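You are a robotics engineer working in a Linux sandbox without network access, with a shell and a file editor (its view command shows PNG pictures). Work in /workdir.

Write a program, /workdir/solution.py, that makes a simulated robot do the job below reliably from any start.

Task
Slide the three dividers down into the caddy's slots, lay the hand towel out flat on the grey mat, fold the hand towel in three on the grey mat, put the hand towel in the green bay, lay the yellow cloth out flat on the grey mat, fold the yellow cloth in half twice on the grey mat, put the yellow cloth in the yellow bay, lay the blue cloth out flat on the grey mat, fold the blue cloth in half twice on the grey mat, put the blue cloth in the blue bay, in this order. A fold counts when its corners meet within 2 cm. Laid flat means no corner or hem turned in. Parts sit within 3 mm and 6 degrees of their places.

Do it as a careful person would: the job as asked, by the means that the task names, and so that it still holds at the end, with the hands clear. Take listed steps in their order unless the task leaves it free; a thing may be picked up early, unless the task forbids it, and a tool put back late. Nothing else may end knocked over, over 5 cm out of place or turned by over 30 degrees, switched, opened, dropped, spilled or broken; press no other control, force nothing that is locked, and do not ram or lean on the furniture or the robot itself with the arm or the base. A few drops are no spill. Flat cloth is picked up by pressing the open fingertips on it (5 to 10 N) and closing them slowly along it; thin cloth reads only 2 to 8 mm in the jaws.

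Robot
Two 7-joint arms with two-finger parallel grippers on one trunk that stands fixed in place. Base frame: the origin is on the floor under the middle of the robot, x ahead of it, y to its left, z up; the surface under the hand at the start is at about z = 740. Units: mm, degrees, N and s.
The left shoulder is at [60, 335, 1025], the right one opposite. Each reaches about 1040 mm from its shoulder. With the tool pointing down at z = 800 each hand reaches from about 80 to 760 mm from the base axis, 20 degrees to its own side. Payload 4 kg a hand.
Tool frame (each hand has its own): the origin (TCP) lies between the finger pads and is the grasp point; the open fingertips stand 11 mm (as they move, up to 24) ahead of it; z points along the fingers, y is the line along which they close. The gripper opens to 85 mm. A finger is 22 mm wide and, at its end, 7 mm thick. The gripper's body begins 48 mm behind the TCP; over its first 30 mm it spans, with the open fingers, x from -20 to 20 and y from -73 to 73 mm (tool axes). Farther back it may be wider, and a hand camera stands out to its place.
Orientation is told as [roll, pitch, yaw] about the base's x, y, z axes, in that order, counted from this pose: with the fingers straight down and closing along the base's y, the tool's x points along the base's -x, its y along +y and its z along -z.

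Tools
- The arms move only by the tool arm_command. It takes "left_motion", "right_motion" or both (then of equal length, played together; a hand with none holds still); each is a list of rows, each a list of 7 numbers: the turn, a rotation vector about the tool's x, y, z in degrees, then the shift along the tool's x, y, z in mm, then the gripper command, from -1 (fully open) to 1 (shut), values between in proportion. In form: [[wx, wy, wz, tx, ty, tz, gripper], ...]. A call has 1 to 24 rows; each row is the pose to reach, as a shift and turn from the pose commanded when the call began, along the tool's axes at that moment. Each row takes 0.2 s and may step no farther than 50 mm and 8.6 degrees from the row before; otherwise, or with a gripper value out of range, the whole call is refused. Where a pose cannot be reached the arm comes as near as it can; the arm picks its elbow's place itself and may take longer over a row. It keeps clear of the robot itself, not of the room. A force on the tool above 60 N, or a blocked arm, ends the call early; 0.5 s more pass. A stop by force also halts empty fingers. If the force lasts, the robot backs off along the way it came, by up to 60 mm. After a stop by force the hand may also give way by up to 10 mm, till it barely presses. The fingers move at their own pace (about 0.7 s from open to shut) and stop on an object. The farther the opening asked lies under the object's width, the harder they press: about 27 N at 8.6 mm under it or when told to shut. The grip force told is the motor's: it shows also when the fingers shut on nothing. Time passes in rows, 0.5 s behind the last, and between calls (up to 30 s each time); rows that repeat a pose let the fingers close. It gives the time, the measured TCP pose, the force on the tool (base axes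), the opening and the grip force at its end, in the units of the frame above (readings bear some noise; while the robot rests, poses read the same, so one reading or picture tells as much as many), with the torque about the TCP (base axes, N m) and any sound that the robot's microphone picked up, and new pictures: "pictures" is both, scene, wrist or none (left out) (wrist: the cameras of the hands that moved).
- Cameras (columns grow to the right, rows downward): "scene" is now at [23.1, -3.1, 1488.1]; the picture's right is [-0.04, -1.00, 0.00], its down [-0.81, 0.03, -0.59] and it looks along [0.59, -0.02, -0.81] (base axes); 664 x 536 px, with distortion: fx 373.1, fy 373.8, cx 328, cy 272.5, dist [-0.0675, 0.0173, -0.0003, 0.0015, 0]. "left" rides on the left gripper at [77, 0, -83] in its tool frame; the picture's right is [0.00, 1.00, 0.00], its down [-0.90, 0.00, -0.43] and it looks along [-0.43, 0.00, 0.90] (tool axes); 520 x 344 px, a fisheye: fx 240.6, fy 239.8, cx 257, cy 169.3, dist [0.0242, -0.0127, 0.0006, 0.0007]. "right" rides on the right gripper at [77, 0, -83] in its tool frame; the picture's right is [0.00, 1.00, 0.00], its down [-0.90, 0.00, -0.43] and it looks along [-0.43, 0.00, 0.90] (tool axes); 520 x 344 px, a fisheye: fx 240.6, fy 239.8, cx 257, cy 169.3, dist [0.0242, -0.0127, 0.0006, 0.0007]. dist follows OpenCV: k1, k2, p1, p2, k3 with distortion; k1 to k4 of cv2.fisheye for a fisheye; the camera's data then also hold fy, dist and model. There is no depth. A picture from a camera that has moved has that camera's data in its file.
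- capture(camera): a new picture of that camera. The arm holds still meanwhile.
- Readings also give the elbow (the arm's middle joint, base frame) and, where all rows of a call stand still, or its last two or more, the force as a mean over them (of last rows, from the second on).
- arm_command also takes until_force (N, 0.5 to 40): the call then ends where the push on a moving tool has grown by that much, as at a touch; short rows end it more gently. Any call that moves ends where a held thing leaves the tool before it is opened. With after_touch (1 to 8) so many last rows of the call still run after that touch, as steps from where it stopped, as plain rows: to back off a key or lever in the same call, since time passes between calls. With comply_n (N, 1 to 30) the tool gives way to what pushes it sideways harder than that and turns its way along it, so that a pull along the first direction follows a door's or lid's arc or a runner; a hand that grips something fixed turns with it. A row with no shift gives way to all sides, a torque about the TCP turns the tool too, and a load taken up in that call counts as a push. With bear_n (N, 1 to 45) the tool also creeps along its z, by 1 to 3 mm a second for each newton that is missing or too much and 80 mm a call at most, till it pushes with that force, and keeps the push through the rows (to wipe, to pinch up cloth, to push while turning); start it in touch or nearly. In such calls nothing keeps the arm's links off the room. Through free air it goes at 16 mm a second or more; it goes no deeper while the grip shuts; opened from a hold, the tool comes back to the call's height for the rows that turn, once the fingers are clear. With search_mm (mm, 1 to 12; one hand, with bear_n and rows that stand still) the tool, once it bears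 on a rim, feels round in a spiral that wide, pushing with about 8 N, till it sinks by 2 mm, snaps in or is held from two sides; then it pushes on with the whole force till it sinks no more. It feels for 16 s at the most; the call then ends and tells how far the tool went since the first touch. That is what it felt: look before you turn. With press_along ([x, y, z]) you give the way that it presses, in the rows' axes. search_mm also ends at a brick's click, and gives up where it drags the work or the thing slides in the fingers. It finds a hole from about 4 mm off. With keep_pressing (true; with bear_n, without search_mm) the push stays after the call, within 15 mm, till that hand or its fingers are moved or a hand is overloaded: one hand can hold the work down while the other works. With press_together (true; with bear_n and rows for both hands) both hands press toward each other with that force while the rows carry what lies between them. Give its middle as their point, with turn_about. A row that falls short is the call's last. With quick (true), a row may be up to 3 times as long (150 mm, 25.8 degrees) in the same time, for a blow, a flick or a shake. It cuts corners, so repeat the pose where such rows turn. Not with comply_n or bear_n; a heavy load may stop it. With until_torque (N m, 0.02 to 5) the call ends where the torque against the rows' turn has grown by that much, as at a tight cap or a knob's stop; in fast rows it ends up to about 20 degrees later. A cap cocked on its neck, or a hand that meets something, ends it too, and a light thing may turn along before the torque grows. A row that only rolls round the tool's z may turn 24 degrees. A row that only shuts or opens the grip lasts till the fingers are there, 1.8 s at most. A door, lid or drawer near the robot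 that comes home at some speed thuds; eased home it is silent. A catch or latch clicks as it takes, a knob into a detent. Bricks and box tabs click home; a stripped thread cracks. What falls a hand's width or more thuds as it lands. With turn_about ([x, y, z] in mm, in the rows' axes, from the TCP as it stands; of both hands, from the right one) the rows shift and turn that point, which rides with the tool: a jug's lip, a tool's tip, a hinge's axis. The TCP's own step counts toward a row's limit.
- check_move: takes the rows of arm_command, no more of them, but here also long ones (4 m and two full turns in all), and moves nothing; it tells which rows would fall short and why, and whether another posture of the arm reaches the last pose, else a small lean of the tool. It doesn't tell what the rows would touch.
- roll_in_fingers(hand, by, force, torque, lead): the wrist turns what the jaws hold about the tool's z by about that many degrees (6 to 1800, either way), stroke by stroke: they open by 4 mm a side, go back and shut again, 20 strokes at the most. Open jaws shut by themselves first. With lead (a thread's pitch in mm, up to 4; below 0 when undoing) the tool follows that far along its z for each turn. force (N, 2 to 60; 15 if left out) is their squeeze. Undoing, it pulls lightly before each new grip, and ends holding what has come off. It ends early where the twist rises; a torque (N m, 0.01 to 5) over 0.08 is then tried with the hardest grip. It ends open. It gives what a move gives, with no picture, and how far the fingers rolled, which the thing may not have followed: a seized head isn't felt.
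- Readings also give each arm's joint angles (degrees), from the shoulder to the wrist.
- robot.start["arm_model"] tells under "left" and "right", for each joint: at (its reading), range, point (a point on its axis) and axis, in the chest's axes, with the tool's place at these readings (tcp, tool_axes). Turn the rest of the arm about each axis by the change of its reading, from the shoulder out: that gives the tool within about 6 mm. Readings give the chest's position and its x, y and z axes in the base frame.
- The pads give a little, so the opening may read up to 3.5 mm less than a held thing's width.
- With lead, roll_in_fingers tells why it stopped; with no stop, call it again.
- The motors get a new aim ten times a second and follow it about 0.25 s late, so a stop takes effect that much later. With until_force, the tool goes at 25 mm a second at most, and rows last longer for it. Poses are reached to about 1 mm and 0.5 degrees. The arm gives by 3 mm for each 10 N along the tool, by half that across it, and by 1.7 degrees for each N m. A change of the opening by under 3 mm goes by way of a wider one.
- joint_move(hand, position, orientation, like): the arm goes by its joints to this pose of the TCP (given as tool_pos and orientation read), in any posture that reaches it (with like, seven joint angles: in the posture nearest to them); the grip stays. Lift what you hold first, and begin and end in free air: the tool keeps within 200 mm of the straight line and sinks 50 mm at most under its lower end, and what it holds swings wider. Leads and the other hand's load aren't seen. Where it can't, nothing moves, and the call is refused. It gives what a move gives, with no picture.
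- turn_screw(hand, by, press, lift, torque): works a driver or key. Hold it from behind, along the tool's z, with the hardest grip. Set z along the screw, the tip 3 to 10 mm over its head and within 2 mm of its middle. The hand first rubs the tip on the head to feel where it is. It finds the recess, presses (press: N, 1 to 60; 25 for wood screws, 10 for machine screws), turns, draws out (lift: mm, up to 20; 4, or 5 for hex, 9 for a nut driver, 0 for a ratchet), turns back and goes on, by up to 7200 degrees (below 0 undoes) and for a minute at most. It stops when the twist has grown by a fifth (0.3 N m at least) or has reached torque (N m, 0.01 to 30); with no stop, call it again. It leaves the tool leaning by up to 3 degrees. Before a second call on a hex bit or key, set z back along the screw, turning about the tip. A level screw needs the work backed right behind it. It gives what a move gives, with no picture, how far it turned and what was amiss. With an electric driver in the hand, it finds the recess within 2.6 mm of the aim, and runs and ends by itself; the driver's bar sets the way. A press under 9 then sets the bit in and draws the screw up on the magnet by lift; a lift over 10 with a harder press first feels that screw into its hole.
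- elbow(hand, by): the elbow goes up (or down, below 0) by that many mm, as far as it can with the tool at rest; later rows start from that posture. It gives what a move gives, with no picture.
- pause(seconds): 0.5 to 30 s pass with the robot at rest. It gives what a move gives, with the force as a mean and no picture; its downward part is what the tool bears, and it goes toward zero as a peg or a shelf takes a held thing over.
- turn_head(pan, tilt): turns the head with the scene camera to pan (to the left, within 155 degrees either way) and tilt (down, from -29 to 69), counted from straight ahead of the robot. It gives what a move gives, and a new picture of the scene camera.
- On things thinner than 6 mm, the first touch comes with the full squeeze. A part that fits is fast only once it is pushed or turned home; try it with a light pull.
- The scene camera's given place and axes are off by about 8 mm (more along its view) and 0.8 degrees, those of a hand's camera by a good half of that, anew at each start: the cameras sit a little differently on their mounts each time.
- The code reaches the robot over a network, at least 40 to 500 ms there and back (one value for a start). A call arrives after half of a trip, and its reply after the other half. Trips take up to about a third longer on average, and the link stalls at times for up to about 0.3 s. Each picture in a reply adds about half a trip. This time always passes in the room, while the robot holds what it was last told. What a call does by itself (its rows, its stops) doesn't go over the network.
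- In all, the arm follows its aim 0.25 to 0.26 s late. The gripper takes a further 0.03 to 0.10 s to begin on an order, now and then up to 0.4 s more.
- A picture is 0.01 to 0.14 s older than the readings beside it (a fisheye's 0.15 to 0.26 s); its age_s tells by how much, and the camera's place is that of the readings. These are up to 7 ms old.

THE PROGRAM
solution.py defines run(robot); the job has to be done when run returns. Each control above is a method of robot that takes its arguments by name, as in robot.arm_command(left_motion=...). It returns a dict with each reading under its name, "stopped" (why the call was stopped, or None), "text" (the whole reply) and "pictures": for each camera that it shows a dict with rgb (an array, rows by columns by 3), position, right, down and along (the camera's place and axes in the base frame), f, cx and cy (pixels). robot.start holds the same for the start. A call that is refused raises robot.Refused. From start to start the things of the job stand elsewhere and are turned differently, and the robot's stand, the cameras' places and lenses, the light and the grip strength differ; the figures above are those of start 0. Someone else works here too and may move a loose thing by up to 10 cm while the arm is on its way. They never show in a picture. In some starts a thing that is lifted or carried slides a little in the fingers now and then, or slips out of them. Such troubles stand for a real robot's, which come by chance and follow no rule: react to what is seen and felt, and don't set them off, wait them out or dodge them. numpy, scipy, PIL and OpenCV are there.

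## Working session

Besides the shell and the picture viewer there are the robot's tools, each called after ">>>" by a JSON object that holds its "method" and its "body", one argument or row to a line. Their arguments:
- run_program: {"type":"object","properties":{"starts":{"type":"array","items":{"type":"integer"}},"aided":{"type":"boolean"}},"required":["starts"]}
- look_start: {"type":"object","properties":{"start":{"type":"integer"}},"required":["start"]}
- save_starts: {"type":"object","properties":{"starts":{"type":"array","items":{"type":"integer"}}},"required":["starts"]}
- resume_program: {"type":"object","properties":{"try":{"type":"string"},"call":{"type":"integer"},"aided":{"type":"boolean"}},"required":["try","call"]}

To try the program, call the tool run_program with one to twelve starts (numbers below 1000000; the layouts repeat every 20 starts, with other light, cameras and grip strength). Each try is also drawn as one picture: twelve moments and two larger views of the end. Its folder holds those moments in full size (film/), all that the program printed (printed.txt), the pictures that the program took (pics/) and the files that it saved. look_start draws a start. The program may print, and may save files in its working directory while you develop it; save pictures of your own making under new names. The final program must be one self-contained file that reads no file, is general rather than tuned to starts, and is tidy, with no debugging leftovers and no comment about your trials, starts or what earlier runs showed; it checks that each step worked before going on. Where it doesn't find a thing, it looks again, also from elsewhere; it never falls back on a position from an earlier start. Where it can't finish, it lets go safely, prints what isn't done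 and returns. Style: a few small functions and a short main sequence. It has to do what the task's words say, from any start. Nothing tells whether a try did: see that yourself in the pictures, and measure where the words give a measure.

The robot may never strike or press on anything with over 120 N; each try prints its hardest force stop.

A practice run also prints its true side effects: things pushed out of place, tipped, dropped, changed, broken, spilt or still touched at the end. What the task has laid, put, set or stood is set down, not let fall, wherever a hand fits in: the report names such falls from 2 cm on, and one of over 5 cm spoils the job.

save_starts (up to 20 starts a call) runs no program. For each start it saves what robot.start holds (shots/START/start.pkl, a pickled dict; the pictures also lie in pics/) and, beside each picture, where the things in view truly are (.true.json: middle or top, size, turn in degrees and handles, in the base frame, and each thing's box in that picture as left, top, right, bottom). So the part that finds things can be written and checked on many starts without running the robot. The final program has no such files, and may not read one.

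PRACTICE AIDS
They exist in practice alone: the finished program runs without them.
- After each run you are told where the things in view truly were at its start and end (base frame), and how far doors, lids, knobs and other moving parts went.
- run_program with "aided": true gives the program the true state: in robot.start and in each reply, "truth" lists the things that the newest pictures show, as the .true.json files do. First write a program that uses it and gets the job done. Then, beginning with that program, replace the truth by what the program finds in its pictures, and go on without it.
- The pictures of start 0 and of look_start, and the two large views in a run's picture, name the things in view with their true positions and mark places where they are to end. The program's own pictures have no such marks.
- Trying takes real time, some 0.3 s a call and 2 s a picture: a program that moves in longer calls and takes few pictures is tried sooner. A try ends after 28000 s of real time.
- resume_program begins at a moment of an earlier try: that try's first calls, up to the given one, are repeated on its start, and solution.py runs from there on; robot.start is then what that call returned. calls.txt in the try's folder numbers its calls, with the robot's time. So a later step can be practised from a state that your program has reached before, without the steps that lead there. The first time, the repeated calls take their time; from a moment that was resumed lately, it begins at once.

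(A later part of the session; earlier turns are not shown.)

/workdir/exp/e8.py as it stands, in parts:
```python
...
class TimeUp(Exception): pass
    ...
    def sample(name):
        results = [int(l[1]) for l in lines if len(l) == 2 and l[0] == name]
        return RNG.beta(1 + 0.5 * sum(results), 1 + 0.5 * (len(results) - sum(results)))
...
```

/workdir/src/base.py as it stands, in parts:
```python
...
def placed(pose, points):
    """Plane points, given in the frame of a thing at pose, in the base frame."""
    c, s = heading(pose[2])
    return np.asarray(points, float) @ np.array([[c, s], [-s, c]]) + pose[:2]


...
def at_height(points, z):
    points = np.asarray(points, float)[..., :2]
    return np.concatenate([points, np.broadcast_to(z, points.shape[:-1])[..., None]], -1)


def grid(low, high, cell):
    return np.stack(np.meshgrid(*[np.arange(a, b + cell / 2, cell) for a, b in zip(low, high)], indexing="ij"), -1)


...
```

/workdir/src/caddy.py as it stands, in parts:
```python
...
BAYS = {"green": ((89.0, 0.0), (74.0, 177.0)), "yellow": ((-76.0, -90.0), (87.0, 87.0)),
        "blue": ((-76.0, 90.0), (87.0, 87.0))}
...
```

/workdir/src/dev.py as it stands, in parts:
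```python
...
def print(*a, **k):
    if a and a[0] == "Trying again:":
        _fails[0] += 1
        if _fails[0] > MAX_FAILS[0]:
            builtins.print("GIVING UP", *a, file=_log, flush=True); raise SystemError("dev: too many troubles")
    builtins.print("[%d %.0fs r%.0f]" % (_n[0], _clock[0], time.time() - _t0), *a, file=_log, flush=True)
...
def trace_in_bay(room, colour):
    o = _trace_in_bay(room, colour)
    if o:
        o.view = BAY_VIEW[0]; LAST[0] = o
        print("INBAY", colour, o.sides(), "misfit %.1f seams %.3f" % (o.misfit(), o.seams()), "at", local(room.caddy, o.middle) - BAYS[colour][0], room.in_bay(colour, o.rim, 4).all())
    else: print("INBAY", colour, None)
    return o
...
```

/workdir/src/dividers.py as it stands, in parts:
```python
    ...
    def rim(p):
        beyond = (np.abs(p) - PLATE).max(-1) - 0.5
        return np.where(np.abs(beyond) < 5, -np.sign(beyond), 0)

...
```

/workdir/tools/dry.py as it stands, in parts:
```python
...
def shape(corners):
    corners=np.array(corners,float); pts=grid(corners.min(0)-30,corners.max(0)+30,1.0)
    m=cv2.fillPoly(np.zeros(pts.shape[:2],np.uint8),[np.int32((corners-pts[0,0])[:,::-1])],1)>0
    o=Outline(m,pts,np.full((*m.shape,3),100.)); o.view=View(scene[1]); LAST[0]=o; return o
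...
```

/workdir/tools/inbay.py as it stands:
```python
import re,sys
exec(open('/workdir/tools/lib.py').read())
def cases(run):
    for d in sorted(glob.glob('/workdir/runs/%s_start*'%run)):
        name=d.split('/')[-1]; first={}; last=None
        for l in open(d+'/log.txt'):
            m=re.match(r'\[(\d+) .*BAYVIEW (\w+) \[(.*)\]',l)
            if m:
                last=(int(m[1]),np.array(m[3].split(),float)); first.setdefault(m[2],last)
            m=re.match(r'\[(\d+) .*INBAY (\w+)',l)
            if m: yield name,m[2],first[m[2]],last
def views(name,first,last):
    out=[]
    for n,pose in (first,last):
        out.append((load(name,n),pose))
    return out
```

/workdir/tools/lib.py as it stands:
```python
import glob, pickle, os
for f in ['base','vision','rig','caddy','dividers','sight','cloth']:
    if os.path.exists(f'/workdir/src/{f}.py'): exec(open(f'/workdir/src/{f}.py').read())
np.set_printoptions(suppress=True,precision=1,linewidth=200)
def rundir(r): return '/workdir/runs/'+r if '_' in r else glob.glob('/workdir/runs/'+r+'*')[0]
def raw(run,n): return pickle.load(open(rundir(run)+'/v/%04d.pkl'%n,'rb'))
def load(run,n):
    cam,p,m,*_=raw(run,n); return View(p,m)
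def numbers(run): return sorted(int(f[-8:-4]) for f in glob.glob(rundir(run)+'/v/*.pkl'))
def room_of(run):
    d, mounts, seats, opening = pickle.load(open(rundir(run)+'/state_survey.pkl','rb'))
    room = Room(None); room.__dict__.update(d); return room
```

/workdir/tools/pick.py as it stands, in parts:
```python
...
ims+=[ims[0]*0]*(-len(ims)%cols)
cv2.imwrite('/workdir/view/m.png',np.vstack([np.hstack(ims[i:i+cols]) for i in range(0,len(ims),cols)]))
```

```bash
cd /workdir; cat src/base.py src/vision.py src/rig.py
```

```text
"""Slides three dividers into the caddy, then spreads, folds and stows the hand towel and two cloths.

Lengths are in mm and angles in degrees. A hand's pose is [x, y, z, roll, pitch, yaw], as the robot reads it;
a thing's pose on the table is [x, y, yaw].
"""
from collections import namedtuple
from contextlib import suppress
from itertools import combinations, permutations, product

import cv2
import numpy as np
from scipy import ndimage
from scipy.optimize import least_squares, minimize
from scipy.spatial.transform import Rotation

HANDS = ("left", "right")
SIDE = {"left": 1, "right": -1}
SHOULDER = {"left": np.array([60.0, 335.0, 1025.0]), "right": np.array([60.0, -335.0, 1025.0])}
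PARK = {"left": np.array([330.0, 560.0, 1020.0, 0, 0, 130.0]), "right": np.array([380.0, -400.0, 1020.0, 0, 0, -110.0])}
STANDBY = np.array([370.0, -215.0, 965.0, 0, 0, -30.0])        # where the right hand waits while the left one works
UPPER_ARM, FOREARM, WRIST = 421.0, 314.0, 310.0
ARM_SPAN = 718.0                    # the farthest that a wrist is sent from its shoulder
TIP = 23.0                          # the nearly shut fingertips stand this far ahead of the TCP
OPEN = 85.0
GRIPPER = np.array([(0, 0, 0, 22), (0, 45, -55, 28), (0, -45, -55, 28), (77, 0, -85, 35), (0, 0, -110, 48), (-42, 0, -122, 28),
                    (55, 0, -170, 42), (0, 0, -175, 52), (0, 0, -240, 58)], float)       # balls in the tool's frame
# Balls along the arm: the shares that wrist, elbow and shoulder have in their middles, and their radii.
LIMBS = np.array([(1 - k / 6, k / 6, 0, radius) for k, radius in enumerate((62, 59, 58, 58, 60, 68, 80))]
                 + [(0, k / 4, 1 - k / 4, 70 + 2.5 * k) for k in range(4)])


class Trouble(Exception):
    """A step did not work out."""


class Clash(Trouble):
    """A move was not made, as the arms would meet on it."""


# ---------------------------------------------------------------- geometry

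def heading(degrees):
    return np.array([np.cos(np.radians(degrees)), np.sin(np.radians(degrees))])


def bearing(vector):
    return np.degrees(np.arctan2(vector[1], vector[0]))


def wrap(degrees, period=360):
    return (degrees + period / 2) % period - period / 2


def length(vectors):
    return np.sqrt(np.square(vectors).sum(-1))


def unit(vector):
    return vector / (length(vector) + 1e-9)


def placed(pose, points):
    """Plane points, given in the frame of a thing at pose, in the base frame."""
    c, s = heading(pose[2])
    return np.asarray(points, float) @ np.array([[c, s], [-s, c]]) + pose[:2]


def local(pose, points):
    """The inverse of placed."""
    return placed([0, 0, -pose[2]], np.asarray(points, float)[..., :2] - pose[:2])


def box(middle, way, depth, breadth):
    """The corners of a rectangle that is so deep along way."""
    return placed([*middle, way], np.array([(1, 1), (-1, 1), (-1, -1), (1, -1)]) * (depth / 2, breadth / 2))


def at_height(points, z):
    points = np.asarray(points, float)[..., :2]
    return np.concatenate([points, np.broadcast_to(z, points.shape[:-1])[..., None]], -1)


def grid(low, high, cell):
    return np.stack(np.meshgrid(*[np.arange(a, b + cell / 2, cell) for a, b in zip(low, high)], indexing="ij"), -1)


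def tool_axes(pose):
    (cr, cp, cy), (sr, sp, sy) = heading(pose[3:]).tolist()
    return np.array([[-cy * cp, cy * sp * sr - sy * cr, -cy * sp * cr - sy * sr],
                     [-sy * cp, sy * sp * sr + cy * cr, -sy * sp * cr + cy * sr],
                     [sp, cp * sr, -cp * cr]])


def shifted(pose, dx=0.0, dy=0.0, dz=0.0):
    return np.asarray(pose, float) + [dx, dy, dz, 0, 0, 0]


def wind(hand, pose):
    """How far the wrist is wound, 0 to 360: at either end its last joint meets a stop."""
    return (SIDE[hand] * (pose[5] - bearing(pose[:2] - SHOULDER[hand][:2])) + 10) % 360


def winding(hand, before, after):
    """By how much the short turn from one pose to another winds the wrist."""
    swing = wrap(bearing(after[:2] - SHOULDER[hand][:2]) - bearing(before[:2] - SHOULDER[hand][:2]))
    return SIDE[hand] * (wrap(after[5] - before[5]) - swing)


def limbs(hand, pose):
    """Where the wrist and the elbow are, with the elbow up."""
    wrist = pose[:3] - WRIST * tool_axes(pose)[:, 2]
    arm = wrist - SHOULDER[hand]
    span = length(arm)
    cosine = (span ** 2 + UPPER_ARM ** 2 - FOREARM ** 2) / (2 * span * UPPER_ARM)
    slope = np.arcsin(arm[2] / span) + np.arccos(min(cosine, 1))
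    return wrist, SHOULDER[hand] + UPPER_ARM * np.array([*np.cos(slope) * unit(arm[:2]), np.sin(slope)])


def strain(hand, pose):
    """0 for a pose that the arm reaches with ease and its elbow up, else about how many mm or degrees are lacking."""
    wrist, elbow = limbs(hand, pose)
    span, bend = length(wrist - SHOULDER[hand]), np.degrees(np.arccos(unit(pose[:3] - wrist) @ unit(wrist - elbow)))
    ahead = (elbow - SHOULDER[hand])[:2] @ unit((wrist - SHOULDER[hand])[:2])
    at_chest = min(215 - wrist[0], 120 - SIDE[hand] * wrist[1])
    lacking = span - ARM_SPAN, 275 - span, abs(wind(hand, pose) - 189) - 156, bend - 108, (30 - ahead) / 5, at_chest
    return sum(max(lack, 0) for lack in lacking)


def balls(hand, pose, drift=None):
    """Balls, as rows of middle and radius, that cover a gripper and its arm; larger ones if the elbow's drift isn't known."""
    wrist, elbow = limbs(hand, pose)
    elbow, spare = (elbow, 24) if drift is None else (elbow + drift, 0)
    cover = np.concatenate([GRIPPER, LIMBS[:, :3] @ np.array([(*wrist, 0), (*elbow, spare), (*SHOULDER[hand], 0)])])
    cover[:len(GRIPPER), :3] = pose[:3] + GRIPPER[:, :3] @ tool_axes(pose).T
    cover[len(GRIPPER):, 3] += LIMBS[:, 3]
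    return cover


def other(hand):
    return HANDS[hand == "left"]


def overlaps(left, right):
    """How deep each ball of one arm lies in each ball of the other."""
    left, right = left[..., :, None, :], right[..., None, :, :]
    return left[..., 3] + right[..., 3] - length(left[..., :3] - right[..., :3])


# ---------------------------------------------------------------- pictures

AXES = ("right", "down", "along")


class View:
    """A picture with its camera; mount is the camera's error (turn in rad, shift in mm, camera axes)."""

    def __init__(self, picture, mount=np.zeros(6)):
        self.rgb = picture["rgb"]
        axes = np.column_stack([picture[k] for k in AXES])
        self.axes = axes @ Rotation.from_rotvec(mount[:3]).as_matrix()
        self.origin = np.asarray(picture["position"]) + axes @ mount[3:]
        self.focal = np.array([picture["f"], picture.get("fy", picture["f"])])
        self.centre = np.array([picture["cx"], picture["cy"]])
        self.dist = np.asarray(picture.get("dist", np.zeros(5)), float)
        self.fisheye = picture.get("model") == "fisheye"
        rows, columns = np.indices(self.rgb.shape[:2])
        aside, below = np.abs(columns - self.centre[0]), rows - self.centre[1]
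        inside = (np.hypot(aside, below) < 250) & (below < np.where(aside < 62, 140, np.clip(aside - 80, 32, 85)))
        self.clear = np.float32(inside | (not self.fisheye))    # 0 where a hand's open fingers or the lens's rim show

    def project(self, points):
        """Pixels of base-frame points; those behind the camera land far outside the picture."""
        q = (np.asarray(points, float) - self.origin) @ self.axes
        if self.fisheye:
            r = np.hypot(q[..., 0], q[..., 1]) + 1e-9
            a = np.arctan2(r, q[..., 2])
            bent = a * np.polyval([*self.dist[3::-1], 1], np.minimum(a, 1.4) ** 2)
            flat = q[..., :2] * (bent / r)[..., None]
        else:
            k1, k2, p1, p2, k3 = self.dist
            x, y = np.moveaxis(q[..., :2] / np.maximum(q[..., 2:], 1e-3), -1, 0)
            s = np.minimum(x * x + y * y, 3.0)
            gain = 1 + s * (k1 + s * (k2 + s * k3))
            flat = np.stack([x * gain + 2 * p1 * x * y + p2 * (s + 2 * x * x),
                             y * gain + 2 * p2 * x * y + p1 * (s + 2 * y * y)], -1)
        return np.clip(flat * self.focal + self.centre, -1e4, 1e4)

    def rays(self, pixels):
        flat = ((np.asarray(pixels, float) - self.centre) / self.focal).reshape(-1, 1, 2)
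        undo = cv2.fisheye.undistortPoints if self.fisheye else cv2.undistortPoints
        flat = undo(flat, np.eye(3), self.dist).reshape(-1, 2)
        rays = np.column_stack([flat, np.ones(len(flat))]) @ self.axes.T
        return (rays / np.linalg.norm(rays, axis=1, keepdims=True)).reshape(*np.shape(pixels)[:-1], 3)

    def on_level(self, pixels, z):
        rays = self.rays(pixels)
        return self.origin + rays * ((z - self.origin[2]) / rays[..., 2:])

    def sample(self, image, points, outside=0):
        """The values of image, a picture of this camera, at a grid of base-frame points."""
        pixels = self.project(points).astype(np.float32)
        return cv2.remap(image, pixels[..., 0], pixels[..., 1], cv2.INTER_LINEAR, borderValue=outside)


def tint(rgb, colour):
    """How strongly each pixel has this colour: 0 or less for grey, over 0.2 for a bay or a cloth."""
    r, g, b = np.moveaxis(rgb.astype(np.float32), -1, 0)
    lead = {"green": g - np.maximum(r, b), "blue": np.minimum(b - g, (b - r) / 2),
            "yellow": (np.minimum(r, g) - b - 1.5 * np.abs(r - g)) * 0.8}[colour]
    return lead / (np.maximum(np.maximum(r, g), b) + 8)


def hues(rgb):
    """Each pixel's red and blue against its green, which light and shade leave as they are."""
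    logs = np.log(rgb + np.float32(4))
    return logs[..., ::2] - logs[..., 1:2]


def lightness(rgb):
    """Brightness, in which the bays' colours count about as light as the mat."""
    return (rgb * np.float32([1.3, 1.15, 1.0])).max(-1) + 1


def darkness(light, cell):
    """By what share each point of a picture with cells so large is darker than what lies round it."""
    return 1 - light / ndimage.grey_closing(light, int(48 / cell))


def matches(image, points, pattern, reach, yaws):
    """At each of a grid of points: how well pattern (weights over its own plane) fits the image, and at which yaw."""
    cell = points[1, 0, 0] - points[0, 0, 0]
    rim = np.round(np.asarray(reach) / cell).astype(int)
    padded = cv2.copyMakeBorder(image.astype(np.float32), rim[0], rim[0], rim[1], rim[1], cv2.BORDER_CONSTANT)
    around = grid(-rim * cell, rim * cell, cell)
    scores, turns = np.full(points.shape[:2], -np.inf), np.zeros(points.shape[:2])
    for yaw in yaws:
        weights = pattern(local([0, 0, yaw], around)).astype(np.float32)
        score = cv2.matchTemplate(padded, weights, cv2.TM_CCORR) / weights.clip(0).sum()
        turns[score > scores] = yaw
        scores = np.maximum(scores, score)
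    return scores, turns


def peak(points, scores, turns):
    spot = np.unravel_index(scores.argmax(), scores.shape)
    return np.array([*points[spot], turns[spot]]), scores[spot]


def lookup(image, points, spots):
    """The values at spots of an image that lies over a grid of points."""
    index = (np.asarray(spots) - points[0, 0]) / (points[1, 0, 0] - points[0, 0, 0])
    return ndimage.map_coordinates(image, np.moveaxis(index, -1, 0), np.float32, order=1, mode="nearest")


def fit_box(image, points, pose, half, give=(0, 0)):
    """Refines the pose of a box that is 1 in the image; a half size may change where give is 1.

    Returns the pose, the half sizes and the contrast across the outline.
    """
    def contrast(x):
        border = outline * (half + give * x[3:])
        inner, outer = (lookup(smooth, points, placed(x[:3], border + k * normals)) for k in (-1.3 * cell, 1.3 * cell))
        return np.mean(inner - outer)

    long, short = np.linspace(-0.94, 0.94, 24), np.linspace(-0.6, 0.6, 8)
    outline = np.array([(u, k) for k in (-1, 1) for u in long] + [(k, v) for k in (-1, 1) for v in short])
    normals = np.trunc(outline)
    smooth, cell = ndimage.gaussian_filter(image, 0.9), points[1, 0, 0] - points[0, 0, 0]
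    x = np.array([*pose, 0, 0])
    for step in (3.0, 1.0):
        simplex = x + step * np.vstack([np.zeros(5), np.diag([1, 1, 0.6, 1, 1])])
        x = minimize(lambda x: -contrast(x), x, method="Nelder-Mead", options={"initial_simplex": simplex}).x
    return x[:3], half + give * x[3:], contrast(x)


# ---------------------------------------------------------------- the robot

class Arm:
    """An arm's joints, for foreseeing where its elbow goes."""

    def __init__(self, model, chest):
        self.zero, self.axes, self.tool = np.array(model["at"]), np.array(model["axis"]), np.array(model["tool_axes"]).T
        self.stops = np.transpose(model["range"])
        self.links = np.diff([*model["point"], model["tcp"]], axis=0, prepend=[np.negative(chest)])

    def elbows(self, angles, poses):
        """The elbow's places as the tool goes through these poses with the least turning of the joints."""
        found = []
        for pose in np.repeat(poses, 2, axis=0):
            frames = [np.eye(3)]
            for turn in Rotation.from_rotvec(self.axes * (angles - self.zero)[:, None], degrees=True).as_matrix():
                frames.append(frames[-1] @ turn)
            points = np.einsum("nij,nj->ni", frames, self.links).cumsum(0)
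            axes = np.einsum("nij,nj->ni", frames[:-1], self.axes)
            rates = np.vstack([np.cross(axes, points[-1] - points[:-1]).T / 300, axes.T])
            error = [*(pose[:3] - points[-1]) / 300, *Rotation.from_matrix(tool_axes(pose) @ (frames[-1] @ self.tool).T).as_rotvec()]
            change = np.degrees(rates.T @ np.linalg.solve(rates @ rates.T + 2e-3 * np.eye(6), error))
            angles = np.clip(angles + change.clip(-12, 12), *self.stops)
            found.append(points[3])
        return found[1::2]


def in_steps(paths, speed):
    """Paths of equally many poses, cut into steps that take one row each."""
    steps = [np.diff(path, axis=0) for path in paths]
    counts = np.max([np.maximum(length(s[:, :3]) / (0.2 * speed), length(s[:, 3:]) / 7.0) for s in steps], axis=0)
    marks = np.concatenate([[0], *[i + np.arange(1, n + 1) / n for i, n in enumerate(np.ceil(counts - 0.02).clip(1))]])
    return [np.column_stack([np.interp(marks, range(len(path)), column) for column in path.T]) for path in paths]


def schedule(costs):
    """The cheapest way from the first corner of a table to the last, going on by a row, a column or both; and its cost."""
    best = {(0, 0): (0.0, [(0, 0)])}
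    for i, j in list(np.ndindex(costs.shape))[1:]:
        cost, way = min((best[at] for at in ((i - 1, j - 1), (i - 1, j), (i, j - 1)) if at in best), key=lambda b: b[0])
        best[i, j] = cost + costs[i, j], way + [(i, j)]
    return best[costs.shape[0] - 1, costs.shape[1] - 1]


class Rig:
    """The robot, driven by poses in the base frame."""

    def __init__(self, robot):
        self.robot, self.last = robot, robot.start
        self.opening = dict.fromkeys(HANDS, OPEN)
        self.mounts = {camera: np.zeros(6) for camera in (*HANDS, "scene")}
        self.arms = {hand: Arm(robot.start["arm_model"][hand], robot.start["chest position"]) for hand in HANDS}
        self.seats = {}
        for hand in HANDS:
            picture, pose = robot.start["pictures"][hand], self.pose(hand)
            self.seats[hand] = np.array([picture["position"] - pose[:3], *[picture[k] for k in AXES]]) @ tool_axes(pose)

    def pose(self, hand):
        return np.array([*self.last[hand + "_tool_pos"], *self.last[hand + "_orientation"]], float)

    def width(self, hand):
        return self.last[hand + "_width"]

    def holds(self, hand):
        return self.opening[hand] == 0 and self.width(hand) > 0.7

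    def twisted(self, hand):
        """Whether the shoulder has turned over into the posture that leaves its joints little room."""
        first, _, third = np.abs(self.last[hand + "_joint angles"][:3])
        return first > 112 or third > 120

    def drift(self, hand):
        """How far the elbow is from its highest place."""
        return self.last[hand + "_elbow"] - limbs(hand, self.pose(hand))[1]

    def force(self, hand):
        return np.array(self.last.get(hand + "_mean force", self.last[hand + "_contact_force"]), float)

    def unwound(self, hand, poses):
        """The hand's pose and then these, with yaws that lead the wrist round the way that is free."""
        path = np.vstack([self.pose(hand), poses])
        winds = np.array([wind(hand, pose) for pose in path])
        guess = 185 - self.last[hand + "_joint angles"][6]
        winds[0] = guess + wrap(winds[0] - guess)
        for i in range(1, len(path)):
            short = wrap(path[i, 5] - path[i - 1, 5])
            near = winds[i - 1] + SIDE[hand] * short
            winds[i] = near + wrap(winds[i] - near) if abs(short) < 20 else winds[i]
            path[i, 5] = path[i - 1, 5] + short + SIDE[hand] * 360 * round((winds[i] - near) / 360)
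        return path

    def move(self, goals, speed=220.0, opening=None, rest=0, **options):
        """Takes the hands together through their poses (one or a list each). Tells why it stopped early, or None."""
        paths = dict(zip(goals, in_steps([self.unwound(hand, poses) for hand, poses in goals.items()], speed)))
        count = len(paths[next(iter(goals))]) - 1
        order = np.arange(1, count + rest + 1).clip(0, count)
        self.opening.update({hand: opening for hand in goals if opening is not None})
        for part in np.array_split(order, -(-len(order) // 24)):
            if self.command({hand: self.rows(hand, path[part]) for hand, path in paths.items()}, **options):
                break
        return self.last["stopped"]

    def drifts(self, hand, path):
        """How far the elbow will be from its highest place at each pose of a path."""
        elbows = self.arms[hand].elbows(np.array(self.last[hand + "_joint angles"]), path)
        return [elbow - limbs(hand, pose)[1] for pose, elbow in zip(path, elbows)]

    def sweep(self, hand, path):
        """The arm's balls at each pose of a path."""
        return np.array([balls(hand, *step) for step in zip(path, self.drifts(hand, path))])

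    def clash(self, goals):
        """How far the arms would run into each other on a move through these poses."""
        paths = dict(zip(goals, in_steps([self.unwound(hand, poses) for hand, poses in goals.items()], 240)))
        depth = overlaps(*[self.sweep(hand, paths.get(hand, [self.pose(hand)])) for hand in HANDS]).max((1, 2))
        return depth.max() - max(depth[0] - 5, 0)

    def route(self, goals):
        """Poses, row by row, that take both hands to their goals past each other; and how near that brings the arms."""
        options = {hand: [] for hand in HANDS}
        for hand, goal in goals.items():
            ends = self.pose(hand), goal
            asides = [shifted(end, *unit(PARK[hand][:2] - end[:2]) * min(length(PARK[hand][:2] - end[:2]), 160), 30) for end in ends]
            for poses in ([goal], [asides[0], goal], [asides[1], goal], [*asides, goal]):
                path, = in_steps([self.unwound(hand, poses)], 240)
                options[hand].append((path, self.sweep(hand, path)))
        plans = []
        for (left, left_balls), (right, right_balls) in product(*options.values()):
            depth = overlaps(left_balls[:, None], right_balls[None]).max((2, 3))
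            cost, way = schedule(1 + ((depth + 25).clip(0) / 12) ** 2)
            i, j = np.transpose(way)
            plans.append((cost, {"left": left[i[1:]], "right": right[j[1:]]}, depth[i, j].max() - max(depth[0, 0], 0)))
            if depth[i, j].max() < -25:
                break
        return min(plans, key=lambda plan: plan[0])[1:]

    def swing(self, hand, pose):
        """Takes a hand through free air to a pose, into the posture with the elbow up, which plain moves drift away from."""
        like = [-SIDE[hand] * bearing(pose[:2] - SHOULDER[hand][:2]) - 10, 35, -12, 85, 5, 60, 185 - wind(hand, pose)]
        try:
            self.last = self.robot.joint_move(hand=hand, position=pose[:3].tolist(), orientation=wrap(pose[3:]).tolist(),
                                              like=list(map(float, like)))
        except self.robot.Refused:
            self.move({hand: pose})

    def rows(self, hand, poses):
        """Rows for arm_command; if the arm lags far behind the first pose, the gap is closed bit by bit."""
        now = self.pose(hand)
        axes, rows = tool_axes(now), []
        for pose in np.asarray(poses):
            turn = Rotation.from_matrix(axes.T @ tool_axes(pose)).as_rotvec(degrees=True)
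            row = np.concatenate([turn, (pose[:3] - now[:3]) @ axes])
            before = rows[-1] if rows else np.zeros(6)
            step = row - before
            rows.append(before + step / max(1.0, length(step[:3]) / 8.4, length(step[3:]) / 49.0))
        return [[*map(float, row), grip_command(self.opening[hand])] for row in rows]

    def command(self, rows, **options):
        try:
            self.last = self.robot.arm_command(**{hand + "_motion": r for hand, r in rows.items()}, **options)
        except self.robot.Refused as refusal:
            raise Trouble(f"a move was refused: {refusal}") from None
        return self.last["stopped"]

    def grip(self, hands, opening, rows=2, follow=None, **options):
        """Moves the fingers to an opening over so many rows; follow may give a hand's pose for each opening on the way."""
        motions = {}
        for hand in hands:
            gaps = np.linspace(self.opening[hand], opening, rows + 1)[[*range(1, rows + 1), -1]]
            moves = self.rows(hand, [follow(hand, gap) for gap in gaps]) if follow else [[0.0] * 7] * len(gaps)
            motions[hand] = [[*move[:6], grip_command(gap)] for move, gap in zip(moves, gaps)]
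            self.opening[hand] = opening
        return self.command(motions, **options)

    def settle(self, *hands):
        """Brings an elbow that has drifted aside back up."""
        for hand in hands:
            if length(self.drift(hand)) > 70:
                with suppress(self.robot.Refused):
                    self.last = self.robot.elbow(hand=hand, by=float(np.clip(5 - self.drift(hand)[2], 5, 200)))

    def picture(self, camera):
        """A new picture; a hand's camera is placed by the hand's own reading, so that seeing and moving agree."""
        picture = dict(self.robot.capture(camera=camera)["pictures"][camera])
        if camera in HANDS:
            pose = self.pose(camera)
            seat = self.seats[camera] @ tool_axes(pose).T
            picture.update(zip(AXES, seat[1:]), position=pose[:3] + seat[0])
        return picture

    def look(self, camera):
        return View(self.picture(camera), self.mounts[camera])

    def head_views(self):
        """Views of the head's camera: straight ahead, to both sides, and ahead again."""
        for turn in (None, (25, 50), (-25, 50), (0, 54)):
            if turn or abs(self.last["head pan, tilt"][0]) > 12:
                pan, tilt = turn or (0, 54)
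                self.last = self.robot.turn_head(pan=pan, tilt=tilt)
            yield self.look("scene")

    def viewpoint(self, hand, eye, yaw, pitch=0.0):
        """The hand's pose that has its camera at eye."""
        pose = np.array([0, 0, 0, 0, pitch, yaw], float)
        pose[:3] = eye - tool_axes(pose) @ self.seats[hand][0]
        return pose

    def overlook(self, hand, point, height, yaw, pitch=0.0, aim=16.0):
        """The hand's pose that has its camera so high over a point, which it sees aim degrees off the fingers' line."""
        back = height * np.tan(np.radians(aim - pitch)) * heading(yaw)
        return self.viewpoint(hand, point + np.array([*-back, height]), yaw, pitch)

    def travel(self, goals, clear, **options):
        """Moves the hands by way of the height clear, or higher."""
        routes = {}
        for hand, goal in goals.items():
            now = self.pose(hand)
            routes[hand] = [shifted(now, dz=max(clear - now[2], 0)), shifted(goal, dz=max(clear - goal[2], 0)), goal]
        return self.move(routes, **options)


def grip_command(opening):
    return float(np.clip(1 - 2 * opening / OPEN, -1, 1))
```

```bash
cd /workdir; cat src/caddy.py; for d in runs/020_start*; do tail -1 $d/log.txt | cut -c1-60; done
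```

```text
# ---------------------------------------------------------------- the caddy

# In the caddy's own frame: each bay's middle and half sizes, and the middles of the slots.
BAYS = {"green": ((89.0, 0.0), (74.0, 177.0)), "yellow": ((-76.0, -90.0), (87.0, 87.0)),
        "blue": ((-76.0, 90.0), (87.0, 87.0))}
SLOTS = ((13.0, -91.0), (-77.6, 0.0), (13.0, 91.0))
CADDY_HALF = np.array([167.0, 181.0])
POST = np.array([13.0, 0.0])
FLOOR, RIM = 4.0, 34.0              # heights over the mat
# Views for calibration: the camera's place (outward from the shoulder, aside, up) and the wrist's turn.
SURVEY_VIEWS = ((-150, 0, 210, 45), (-50, -140, 170, 100), (0, 0, 230, 150), (90, 0, 190, 200), (-50, 140, 170, 270))
TABLE = grid((100, -800), (1100, 800), 5.0)


def rough_caddy(view, z):
    """The caddy's pose from the pattern of its bays, and the share of that pattern that is seen."""
    top = view.sample(view.rgb, at_height(TABLE, z))
    return peak(TABLE, *matches(np.dstack([tint(top, colour) > 0.17 for colour in BAYS]), TABLE,
                                lambda p: np.dstack([(np.abs(p - mid) < half).all(-1) for mid, half in BAYS.values()]),
                                (250, 250), range(-180, 180, 4)))


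def bay_edges(view, pose, z, span):
    """The bays' edges in a picture: points in the caddy's frame, their outward normals, the pixels where they show."""
    found = []
    eye, steps, light = local(pose, view.origin), np.linspace(-span, span, 41), view.rgb.max(2)
    for colour, (mid, half) in BAYS.items():
        strength = tint(view.rgb, colour)
        for axis, sign in ((0, 1), (0, -1), (1, 1), (1, -1)):
            normal = np.eye(2)[axis] * sign
            along = np.arange(14 - half[1 - axis], half[1 - axis] - 13, 8.0)
            points = mid + normal * half[axis] + np.outer(along, np.eye(2)[1 - axis])
            if CADDY_HALF[axis] - 8 < points[0] @ normal < eye @ normal:
                continue
            points, facing = points[length(points - POST) > 25], (points[0] - eye) @ normal > 25
            lines = at_height(placed(pose, points[:, None] + steps[:, None] * normal), z)
            for point, line, row, lit in zip(points, view.project(lines), view.sample(strength, lines, np.nan),
                                             view.sample(light, lines)):
                dim, coloured = lit.min() < 0.55 * lit[0], row[:5].mean() > 0.17
                row = row * lit if dim else row
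                level = row[:5].mean()
                if coloured and np.isfinite(row).all() and row[-3:].min() < level / 3 < row[0] / 2 and (facing or not dim):
                    k = np.argmax(row < level / 2)
                    share = (row[k - 1] - level / 2) / (row[k - 1] - row[k])
                    found.append((point, normal, line[k - 1] + share * (line[k] - line[k - 1])))
    return [np.array(column) for column in zip(*found)]


def fit_caddy(pictures, pose, z, mount, calibrate=False, spans=(22, 8, 4), doubt=6.0):
    """The caddy's pose from one camera's pictures, with that camera's mount; the pose is None if they don't fit."""
    def unpack(x):
        return x[:3], x[4:] if calibrate else mount

    def misfit(x):
        pose, mount = unpack(x)
        errors = [mount / ([0.02] * 3 + [12.0] * 3), [x[3] + 0.4], (pose - start) * [1, 1, 3] / doubt]
        for picture, (points, normals, pixels) in edges:
            view = View(picture, mount)
            seen = view.on_level(pixels, z)
            gaps = ((local(pose, seen) - points) * normals).sum(1)
            errors.append(gaps * view.focal[0] / length(seen - view.origin) - x[3])
        return np.concatenate(errors)

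    start, x = pose, np.concatenate([pose, [0.0], mount if calibrate else []])
    for span in spans:
        edges = [(p, bay_edges(View(p, unpack(x)[1]), x[:3], z, span)) for p in pictures]
        edges = [(picture, found) for picture, found in edges if found]
        fit = least_squares(misfit, x, loss="soft_l1", f_scale=0.4, x_scale="jac", max_nfev=25)
        x = fit.x
    near = np.abs(fit.fun[10:]) < 0.8
    sound = edges and near.mean() > 0.5 and np.abs(np.vstack([found[1] for _, found in edges]))[near].sum(0).min() >= 6
    return unpack(x) if sound else (None, mount)


def bare_mat(view, z, caddy):
    """Which points of TABLE show nothing but the mat, which is the plain grey surface round the caddy."""
    top = cv2.GaussianBlur(view.sample(view.rgb, at_height(TABLE, z)).astype(np.float32), (0, 0), 0.7)
    hue, beyond = hues(top), (np.abs(local(caddy, TABLE)) - CADDY_HALF).max(-1)
    plain = (ndimage.gaussian_gradient_magnitude(np.log(top[..., 1] + 4), 0.7) < 0.035) & (beyond > 0)
    near = plain & (beyond > 30) & (beyond < 250) & (length(hue) < 0.25) & (top.max(-1) > 70)
    return largest(plain & (length(hue - np.median(hue[near], axis=0)) < 0.08))


def largest(mask):
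    labels, count = ndimage.label(mask)
    return labels == np.bincount(labels[mask]).argmax() if count else mask


class Room:
    """What is known of the workplace."""

    def __init__(self, rig):
        self.rig = rig
        self.mat = 740.0
        self.caddy = None
        self.sure = False           # whether a hand's camera has confirmed the caddy's pose
        self.free = None            # where on TABLE the mat shows
        self.blocked = np.zeros(TABLE.shape[:2], bool)      # where the cloth in hand has no room
        self.gaps = None            # how far each point of TABLE is from a blocked one
        self.filled = []            # the slots that have their dividers
        self.let_go = np.zeros(2)   # where cloth was last let go
        self.empty = {}             # for each bay: a view of it before it was filled, and the caddy's pose then
        self.setbacks = 0           # how many moves in a row have gone wrong
        self.chance = np.random.default_rng(0)      # varies the choice of holds, so that a bad one is not tried for ever

    def park(self, *hands):
        """Lifts the hands clear, and only then opens them and takes them out of the head camera's way."""
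        rig = self.rig
        for hand in hands:
            for _ in range(3):
                now = rig.pose(hand)
                if length(now[:3] - PARK[hand][:3]) < 10 and not rig.twisted(hand) and length(rig.drift(hand)) < 45:
                    break
                clear = shifted(now, dz=max(self.mat + 150 - now[2], 0))
                if now[2] < self.mat + 140 and rig.move({hand: clear}):
                    continue
                if rig.opening[hand] < OPEN:
                    rig.grip([hand], OPEN, rows=1)
                rig.swing(hand, PARK[hand])

    def reach(self, poses, opening=None):
        """Takes the hands through free air to these poses; a hand that has none gets out of the other's way."""
        rig, goals = self.rig, {**PARK, **poses}
        if "right" not in poses and goals["left"][1] > 60:
            goals["right"] = STANDBY
        for attempt in range(4):
            self.park(*[hand for hand in HANDS if rig.twisted(hand) and not rig.holds(hand)])
            low = [hand for hand in HANDS if rig.pose(hand)[2] < self.mat + 90]
            if low:
                rig.move({hand: shifted(rig.pose(hand), dz=self.mat + 110 - rig.pose(hand)[2]) for hand in low})
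            paths, depth = rig.route(goals)
            if depth > 8 and attempt == 0:
                self.park(*[hand for hand in HANDS if not rig.holds(hand)])
            elif depth > 12:
                raise Trouble("the arms are in each other's way")
            elif rig.move(paths, 245, opening, rest=1):
                if "left the tool" not in rig.last["stopped"]:
                    break
            elif attempt or not any(map(rig.twisted, poses)):
                return rig.settle(*HANDS)
        raise Trouble("a hand was stopped on its way")

    def find_caddy(self):
        """Finds the caddy with the head's camera, turning the head if need be."""
        if not any(self.track_caddy(view, 0.45, 14) for view in self.rig.head_views()):
            raise Trouble("the caddy is not to be seen")

    def track_caddy(self, view, least=0.6, leeway=20):
        """Whether a view of the head's camera shows this share of the caddy; notes it if that has moved."""
        pose, share = rough_caddy(view, self.mat + FLOOR)
        marks = box((0, 0), 0, *CADDY_HALF)
        if share > least and (self.caddy is None or length(placed(pose, marks) - placed(self.caddy, marks)).max() > leeway):
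            self.caddy, self.sure = pose, False
        return share > least

    def in_caddy(self, points, margin=0):
        return (np.abs(local(self.caddy, points)) < CADDY_HALF + margin).all(-1)

    def in_bay(self, colour, points, margin=0):
        middle, half = BAYS[colour]
        return (np.abs(local(self.caddy, points) - middle) < np.add(half, margin)).all(-1)

    def sight_caddy(self, hand):
        """Corrects the caddy's pose by a picture from a hand's camera, if that fits it, and gives that view."""
        picture = self.rig.picture(hand)
        pose, mount = fit_caddy([picture], self.caddy, self.mat + FLOOR, self.rig.mounts[hand])
        self.sure = pose is not None
        if self.sure:
            self.caddy = pose
        return View(picture, mount)

    def walls(self):
        """Points all along the caddy's walls and the dividers that are home."""
        rim = box((0, 0), 0, *2 * CADDY_HALF)
        ends = [*zip(rim, np.roll(rim, 1, 0)), *[(POST, 2 * np.array(slot) - POST) for slot in self.filled]]
        return placed(self.caddy, np.vstack([np.linspace(*pair, 40) for pair in ends]))

    def map_mat(self, view, hidden=False):
        """Notes where the mat is free, its faint printed lines included. What lies under a cloth is as it was."""
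        bare = bare_mat(view, self.mat, self.caddy)
        self.free = bare | ~ndimage.binary_opening(~bare, np.ones((3, 3)), border_value=1)
        blocked = np.where(hidden, self.blocked, ~self.free) | self.in_caddy(TABLE, 3)
        self.blocked = ndimage.binary_opening(blocked, np.ones((5, 5)), border_value=1)
        self.gaps = 5 * ndimage.distance_transform_edt(~self.blocked)

    def intrusions(self, cover):
        """How deep each of these balls lies in the mat or in what stands on it."""
        over = cover[:, 2] - self.mat
        return cover[:, 3] - np.minimum(over, np.hypot(lookup(self.gaps, TABLE, cover[:, :2]), (over - RIM - 4).clip(0)))

    def on_mat(self, points, margin=0):
        """Which points lie within the outline of the free mat and the caddy, or a margin beyond it."""
        known = self.free | self.in_caddy(TABLE)
        hull = cv2.fillConvexPoly(np.zeros(known.shape, np.float32), cv2.convexHull(cv2.findNonZero(np.uint8(known))), 1)
        return lookup(np.float32(5 * ndimage.distance_transform_edt(hull == 0) <= margin), TABLE, points) > 0.5

    def free_spot(self, half, wish):
        """The middle, nearest to wish, of an upright box of free mat; where there is none, of the freest box."""
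        size = 2 * np.round(np.asarray(half) / 5).astype(int) + 1
        taken = ndimage.uniform_filter(np.float32(self.blocked), size, mode="constant", cval=1) * size.prod()
        cost = 20 * np.maximum(taken - 2, 0) + length(TABLE - wish) + 10 * (TABLE[..., 0] - wish[0] - 150).clip(0)
        return TABLE[np.unravel_index(cost.argmin(), cost.shape)]

    def feel_floor(self, hand):
        """Learns the mat's height by touching the floor of the green bay."""
        spot = placed(self.caddy, BAYS["green"][0])
        above = np.array([*spot, self.mat + 70, 0, 0, bearing(spot - SHOULDER[hand][:2]) + SIDE[hand] * 70])
        self.rig.travel({hand: above}, self.mat + 130, opening=0)
        if not self.rig.move({hand: shifted(above, dz=-80)}, speed=20, until_force=3):
            raise Trouble("the caddy's floor was not felt")
        self.mat = self.rig.pose(hand)[2] + 0.3 * self.rig.force(hand)[2] - TIP - FLOOR
        self.rig.move({hand: above}, opening=OPEN)

    def calibrate(self, hand):
        """Learns how a hand's camera sits on its mount from several views of the caddy."""
        rig, pictures = self.rig, []
        away = bearing(self.caddy[:2] - SHOULDER[hand][:2])
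        for out, aside, height, turn in SURVEY_VIEWS:
            eye = at_height(placed([*self.caddy[:2], away], (out, aside * SIDE[hand])), self.mat + height)
            rig.move({hand: rig.viewpoint(hand, eye, away + SIDE[hand] * turn)}, opening=OPEN, rest=1)
            pictures.append(rig.picture(hand))
        pose, rig.mounts[hand] = fit_caddy(pictures, self.caddy, self.mat + FLOOR, rig.mounts[hand], True, (30, 12, 6, 4))
        self.sure = pose is not None
        if self.sure:
            self.caddy = pose
        return self.sure

    def survey(self):
        """Finds the caddy and the mat's height, and calibrates the hands' cameras on the caddy."""
        self.park(*HANDS)
        self.find_caddy()
        self.map_mat(self.rig.look("scene"))
        self.feel_floor("right")
        for hand in ("right", "left"):
            for _ in range(3):
                done = self.calibrate(hand)
                self.park(hand)
                if done:
                    break
                self.find_caddy()
            else:
                raise Trouble(f"the {hand} camera could not be calibrated")
        self.calibrate_head()

    def calibrate_head(self):
        rig = self.rig
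        rig.mounts["scene"] = fit_caddy([rig.picture("scene")], self.caddy, self.mat + FLOOR, np.zeros(6), True, (30, 12, 6), 0.05)[1]
[1016 2956s r5547] time up
[1156 2955s r5596] time up
[1119 2960s r5625] time up
[1047 2932s r5502] time up
[1105 2924s r5436] time up
[1060 2959s r5341] time up
[1034 2943s r5228] time up
[1014 2944s r5007] time up
[990 2939s r5100] time up
[1158 2924s r5224] time up
[1134 2941s r5105] time up
[1147 2974s r5593] time up
```

```bash
cd /workdir; cat > /tmp/g1.py <<'E'
import sys
exec(open('/workdir/tools/inbay.py').read())
tiles=[]; prev=None
for name,colour,first,last in cases('020'):
    if colour=='green': continue
    if prev and prev[0]==name and last[0]-prev[1]<14: continue
    room=room_of(name); (e,pe),(v,pv)=views(name,first,last); room.empty={colour:(e,pe)}; room.caddy=pv
    view_bay=lambda room,colour: v
    o=trace_in_bay(room,colour)
    if not o: continue
    prev=(name,last[0])
    c=placed(pv,BAYS[colour][0]); points=grid(c-100,c+100,0.7)
    im=v.sample(v.rgb,at_height(points,room.mat+12))
    for q in o.rim[::8]:
        i=np.int32(((q-points[0,0])/0.7).round())
        if (i>=0).all() and (i<im.shape[0]).all(): im[tuple(i)]=(255,0,0)
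    t=np.ascontiguousarray(im[::-1,::-1]); cv2.putText(t,name[-3:]+':%d'%last[0],(3,15),0,0.5,(255,0,0),1)
    tiles.append(t)
print(len(tiles))
tiles+=[tiles[0]*0]*(-len(tiles)%5)
cv2.imwrite('/workdir/view/m.png',np.vstack([np.hstack(tiles[i:i+5]) for i in range(0,len(tiles),5)])[...,::-1])
E
python3 /tmp/g1.py
```

```text
19
```

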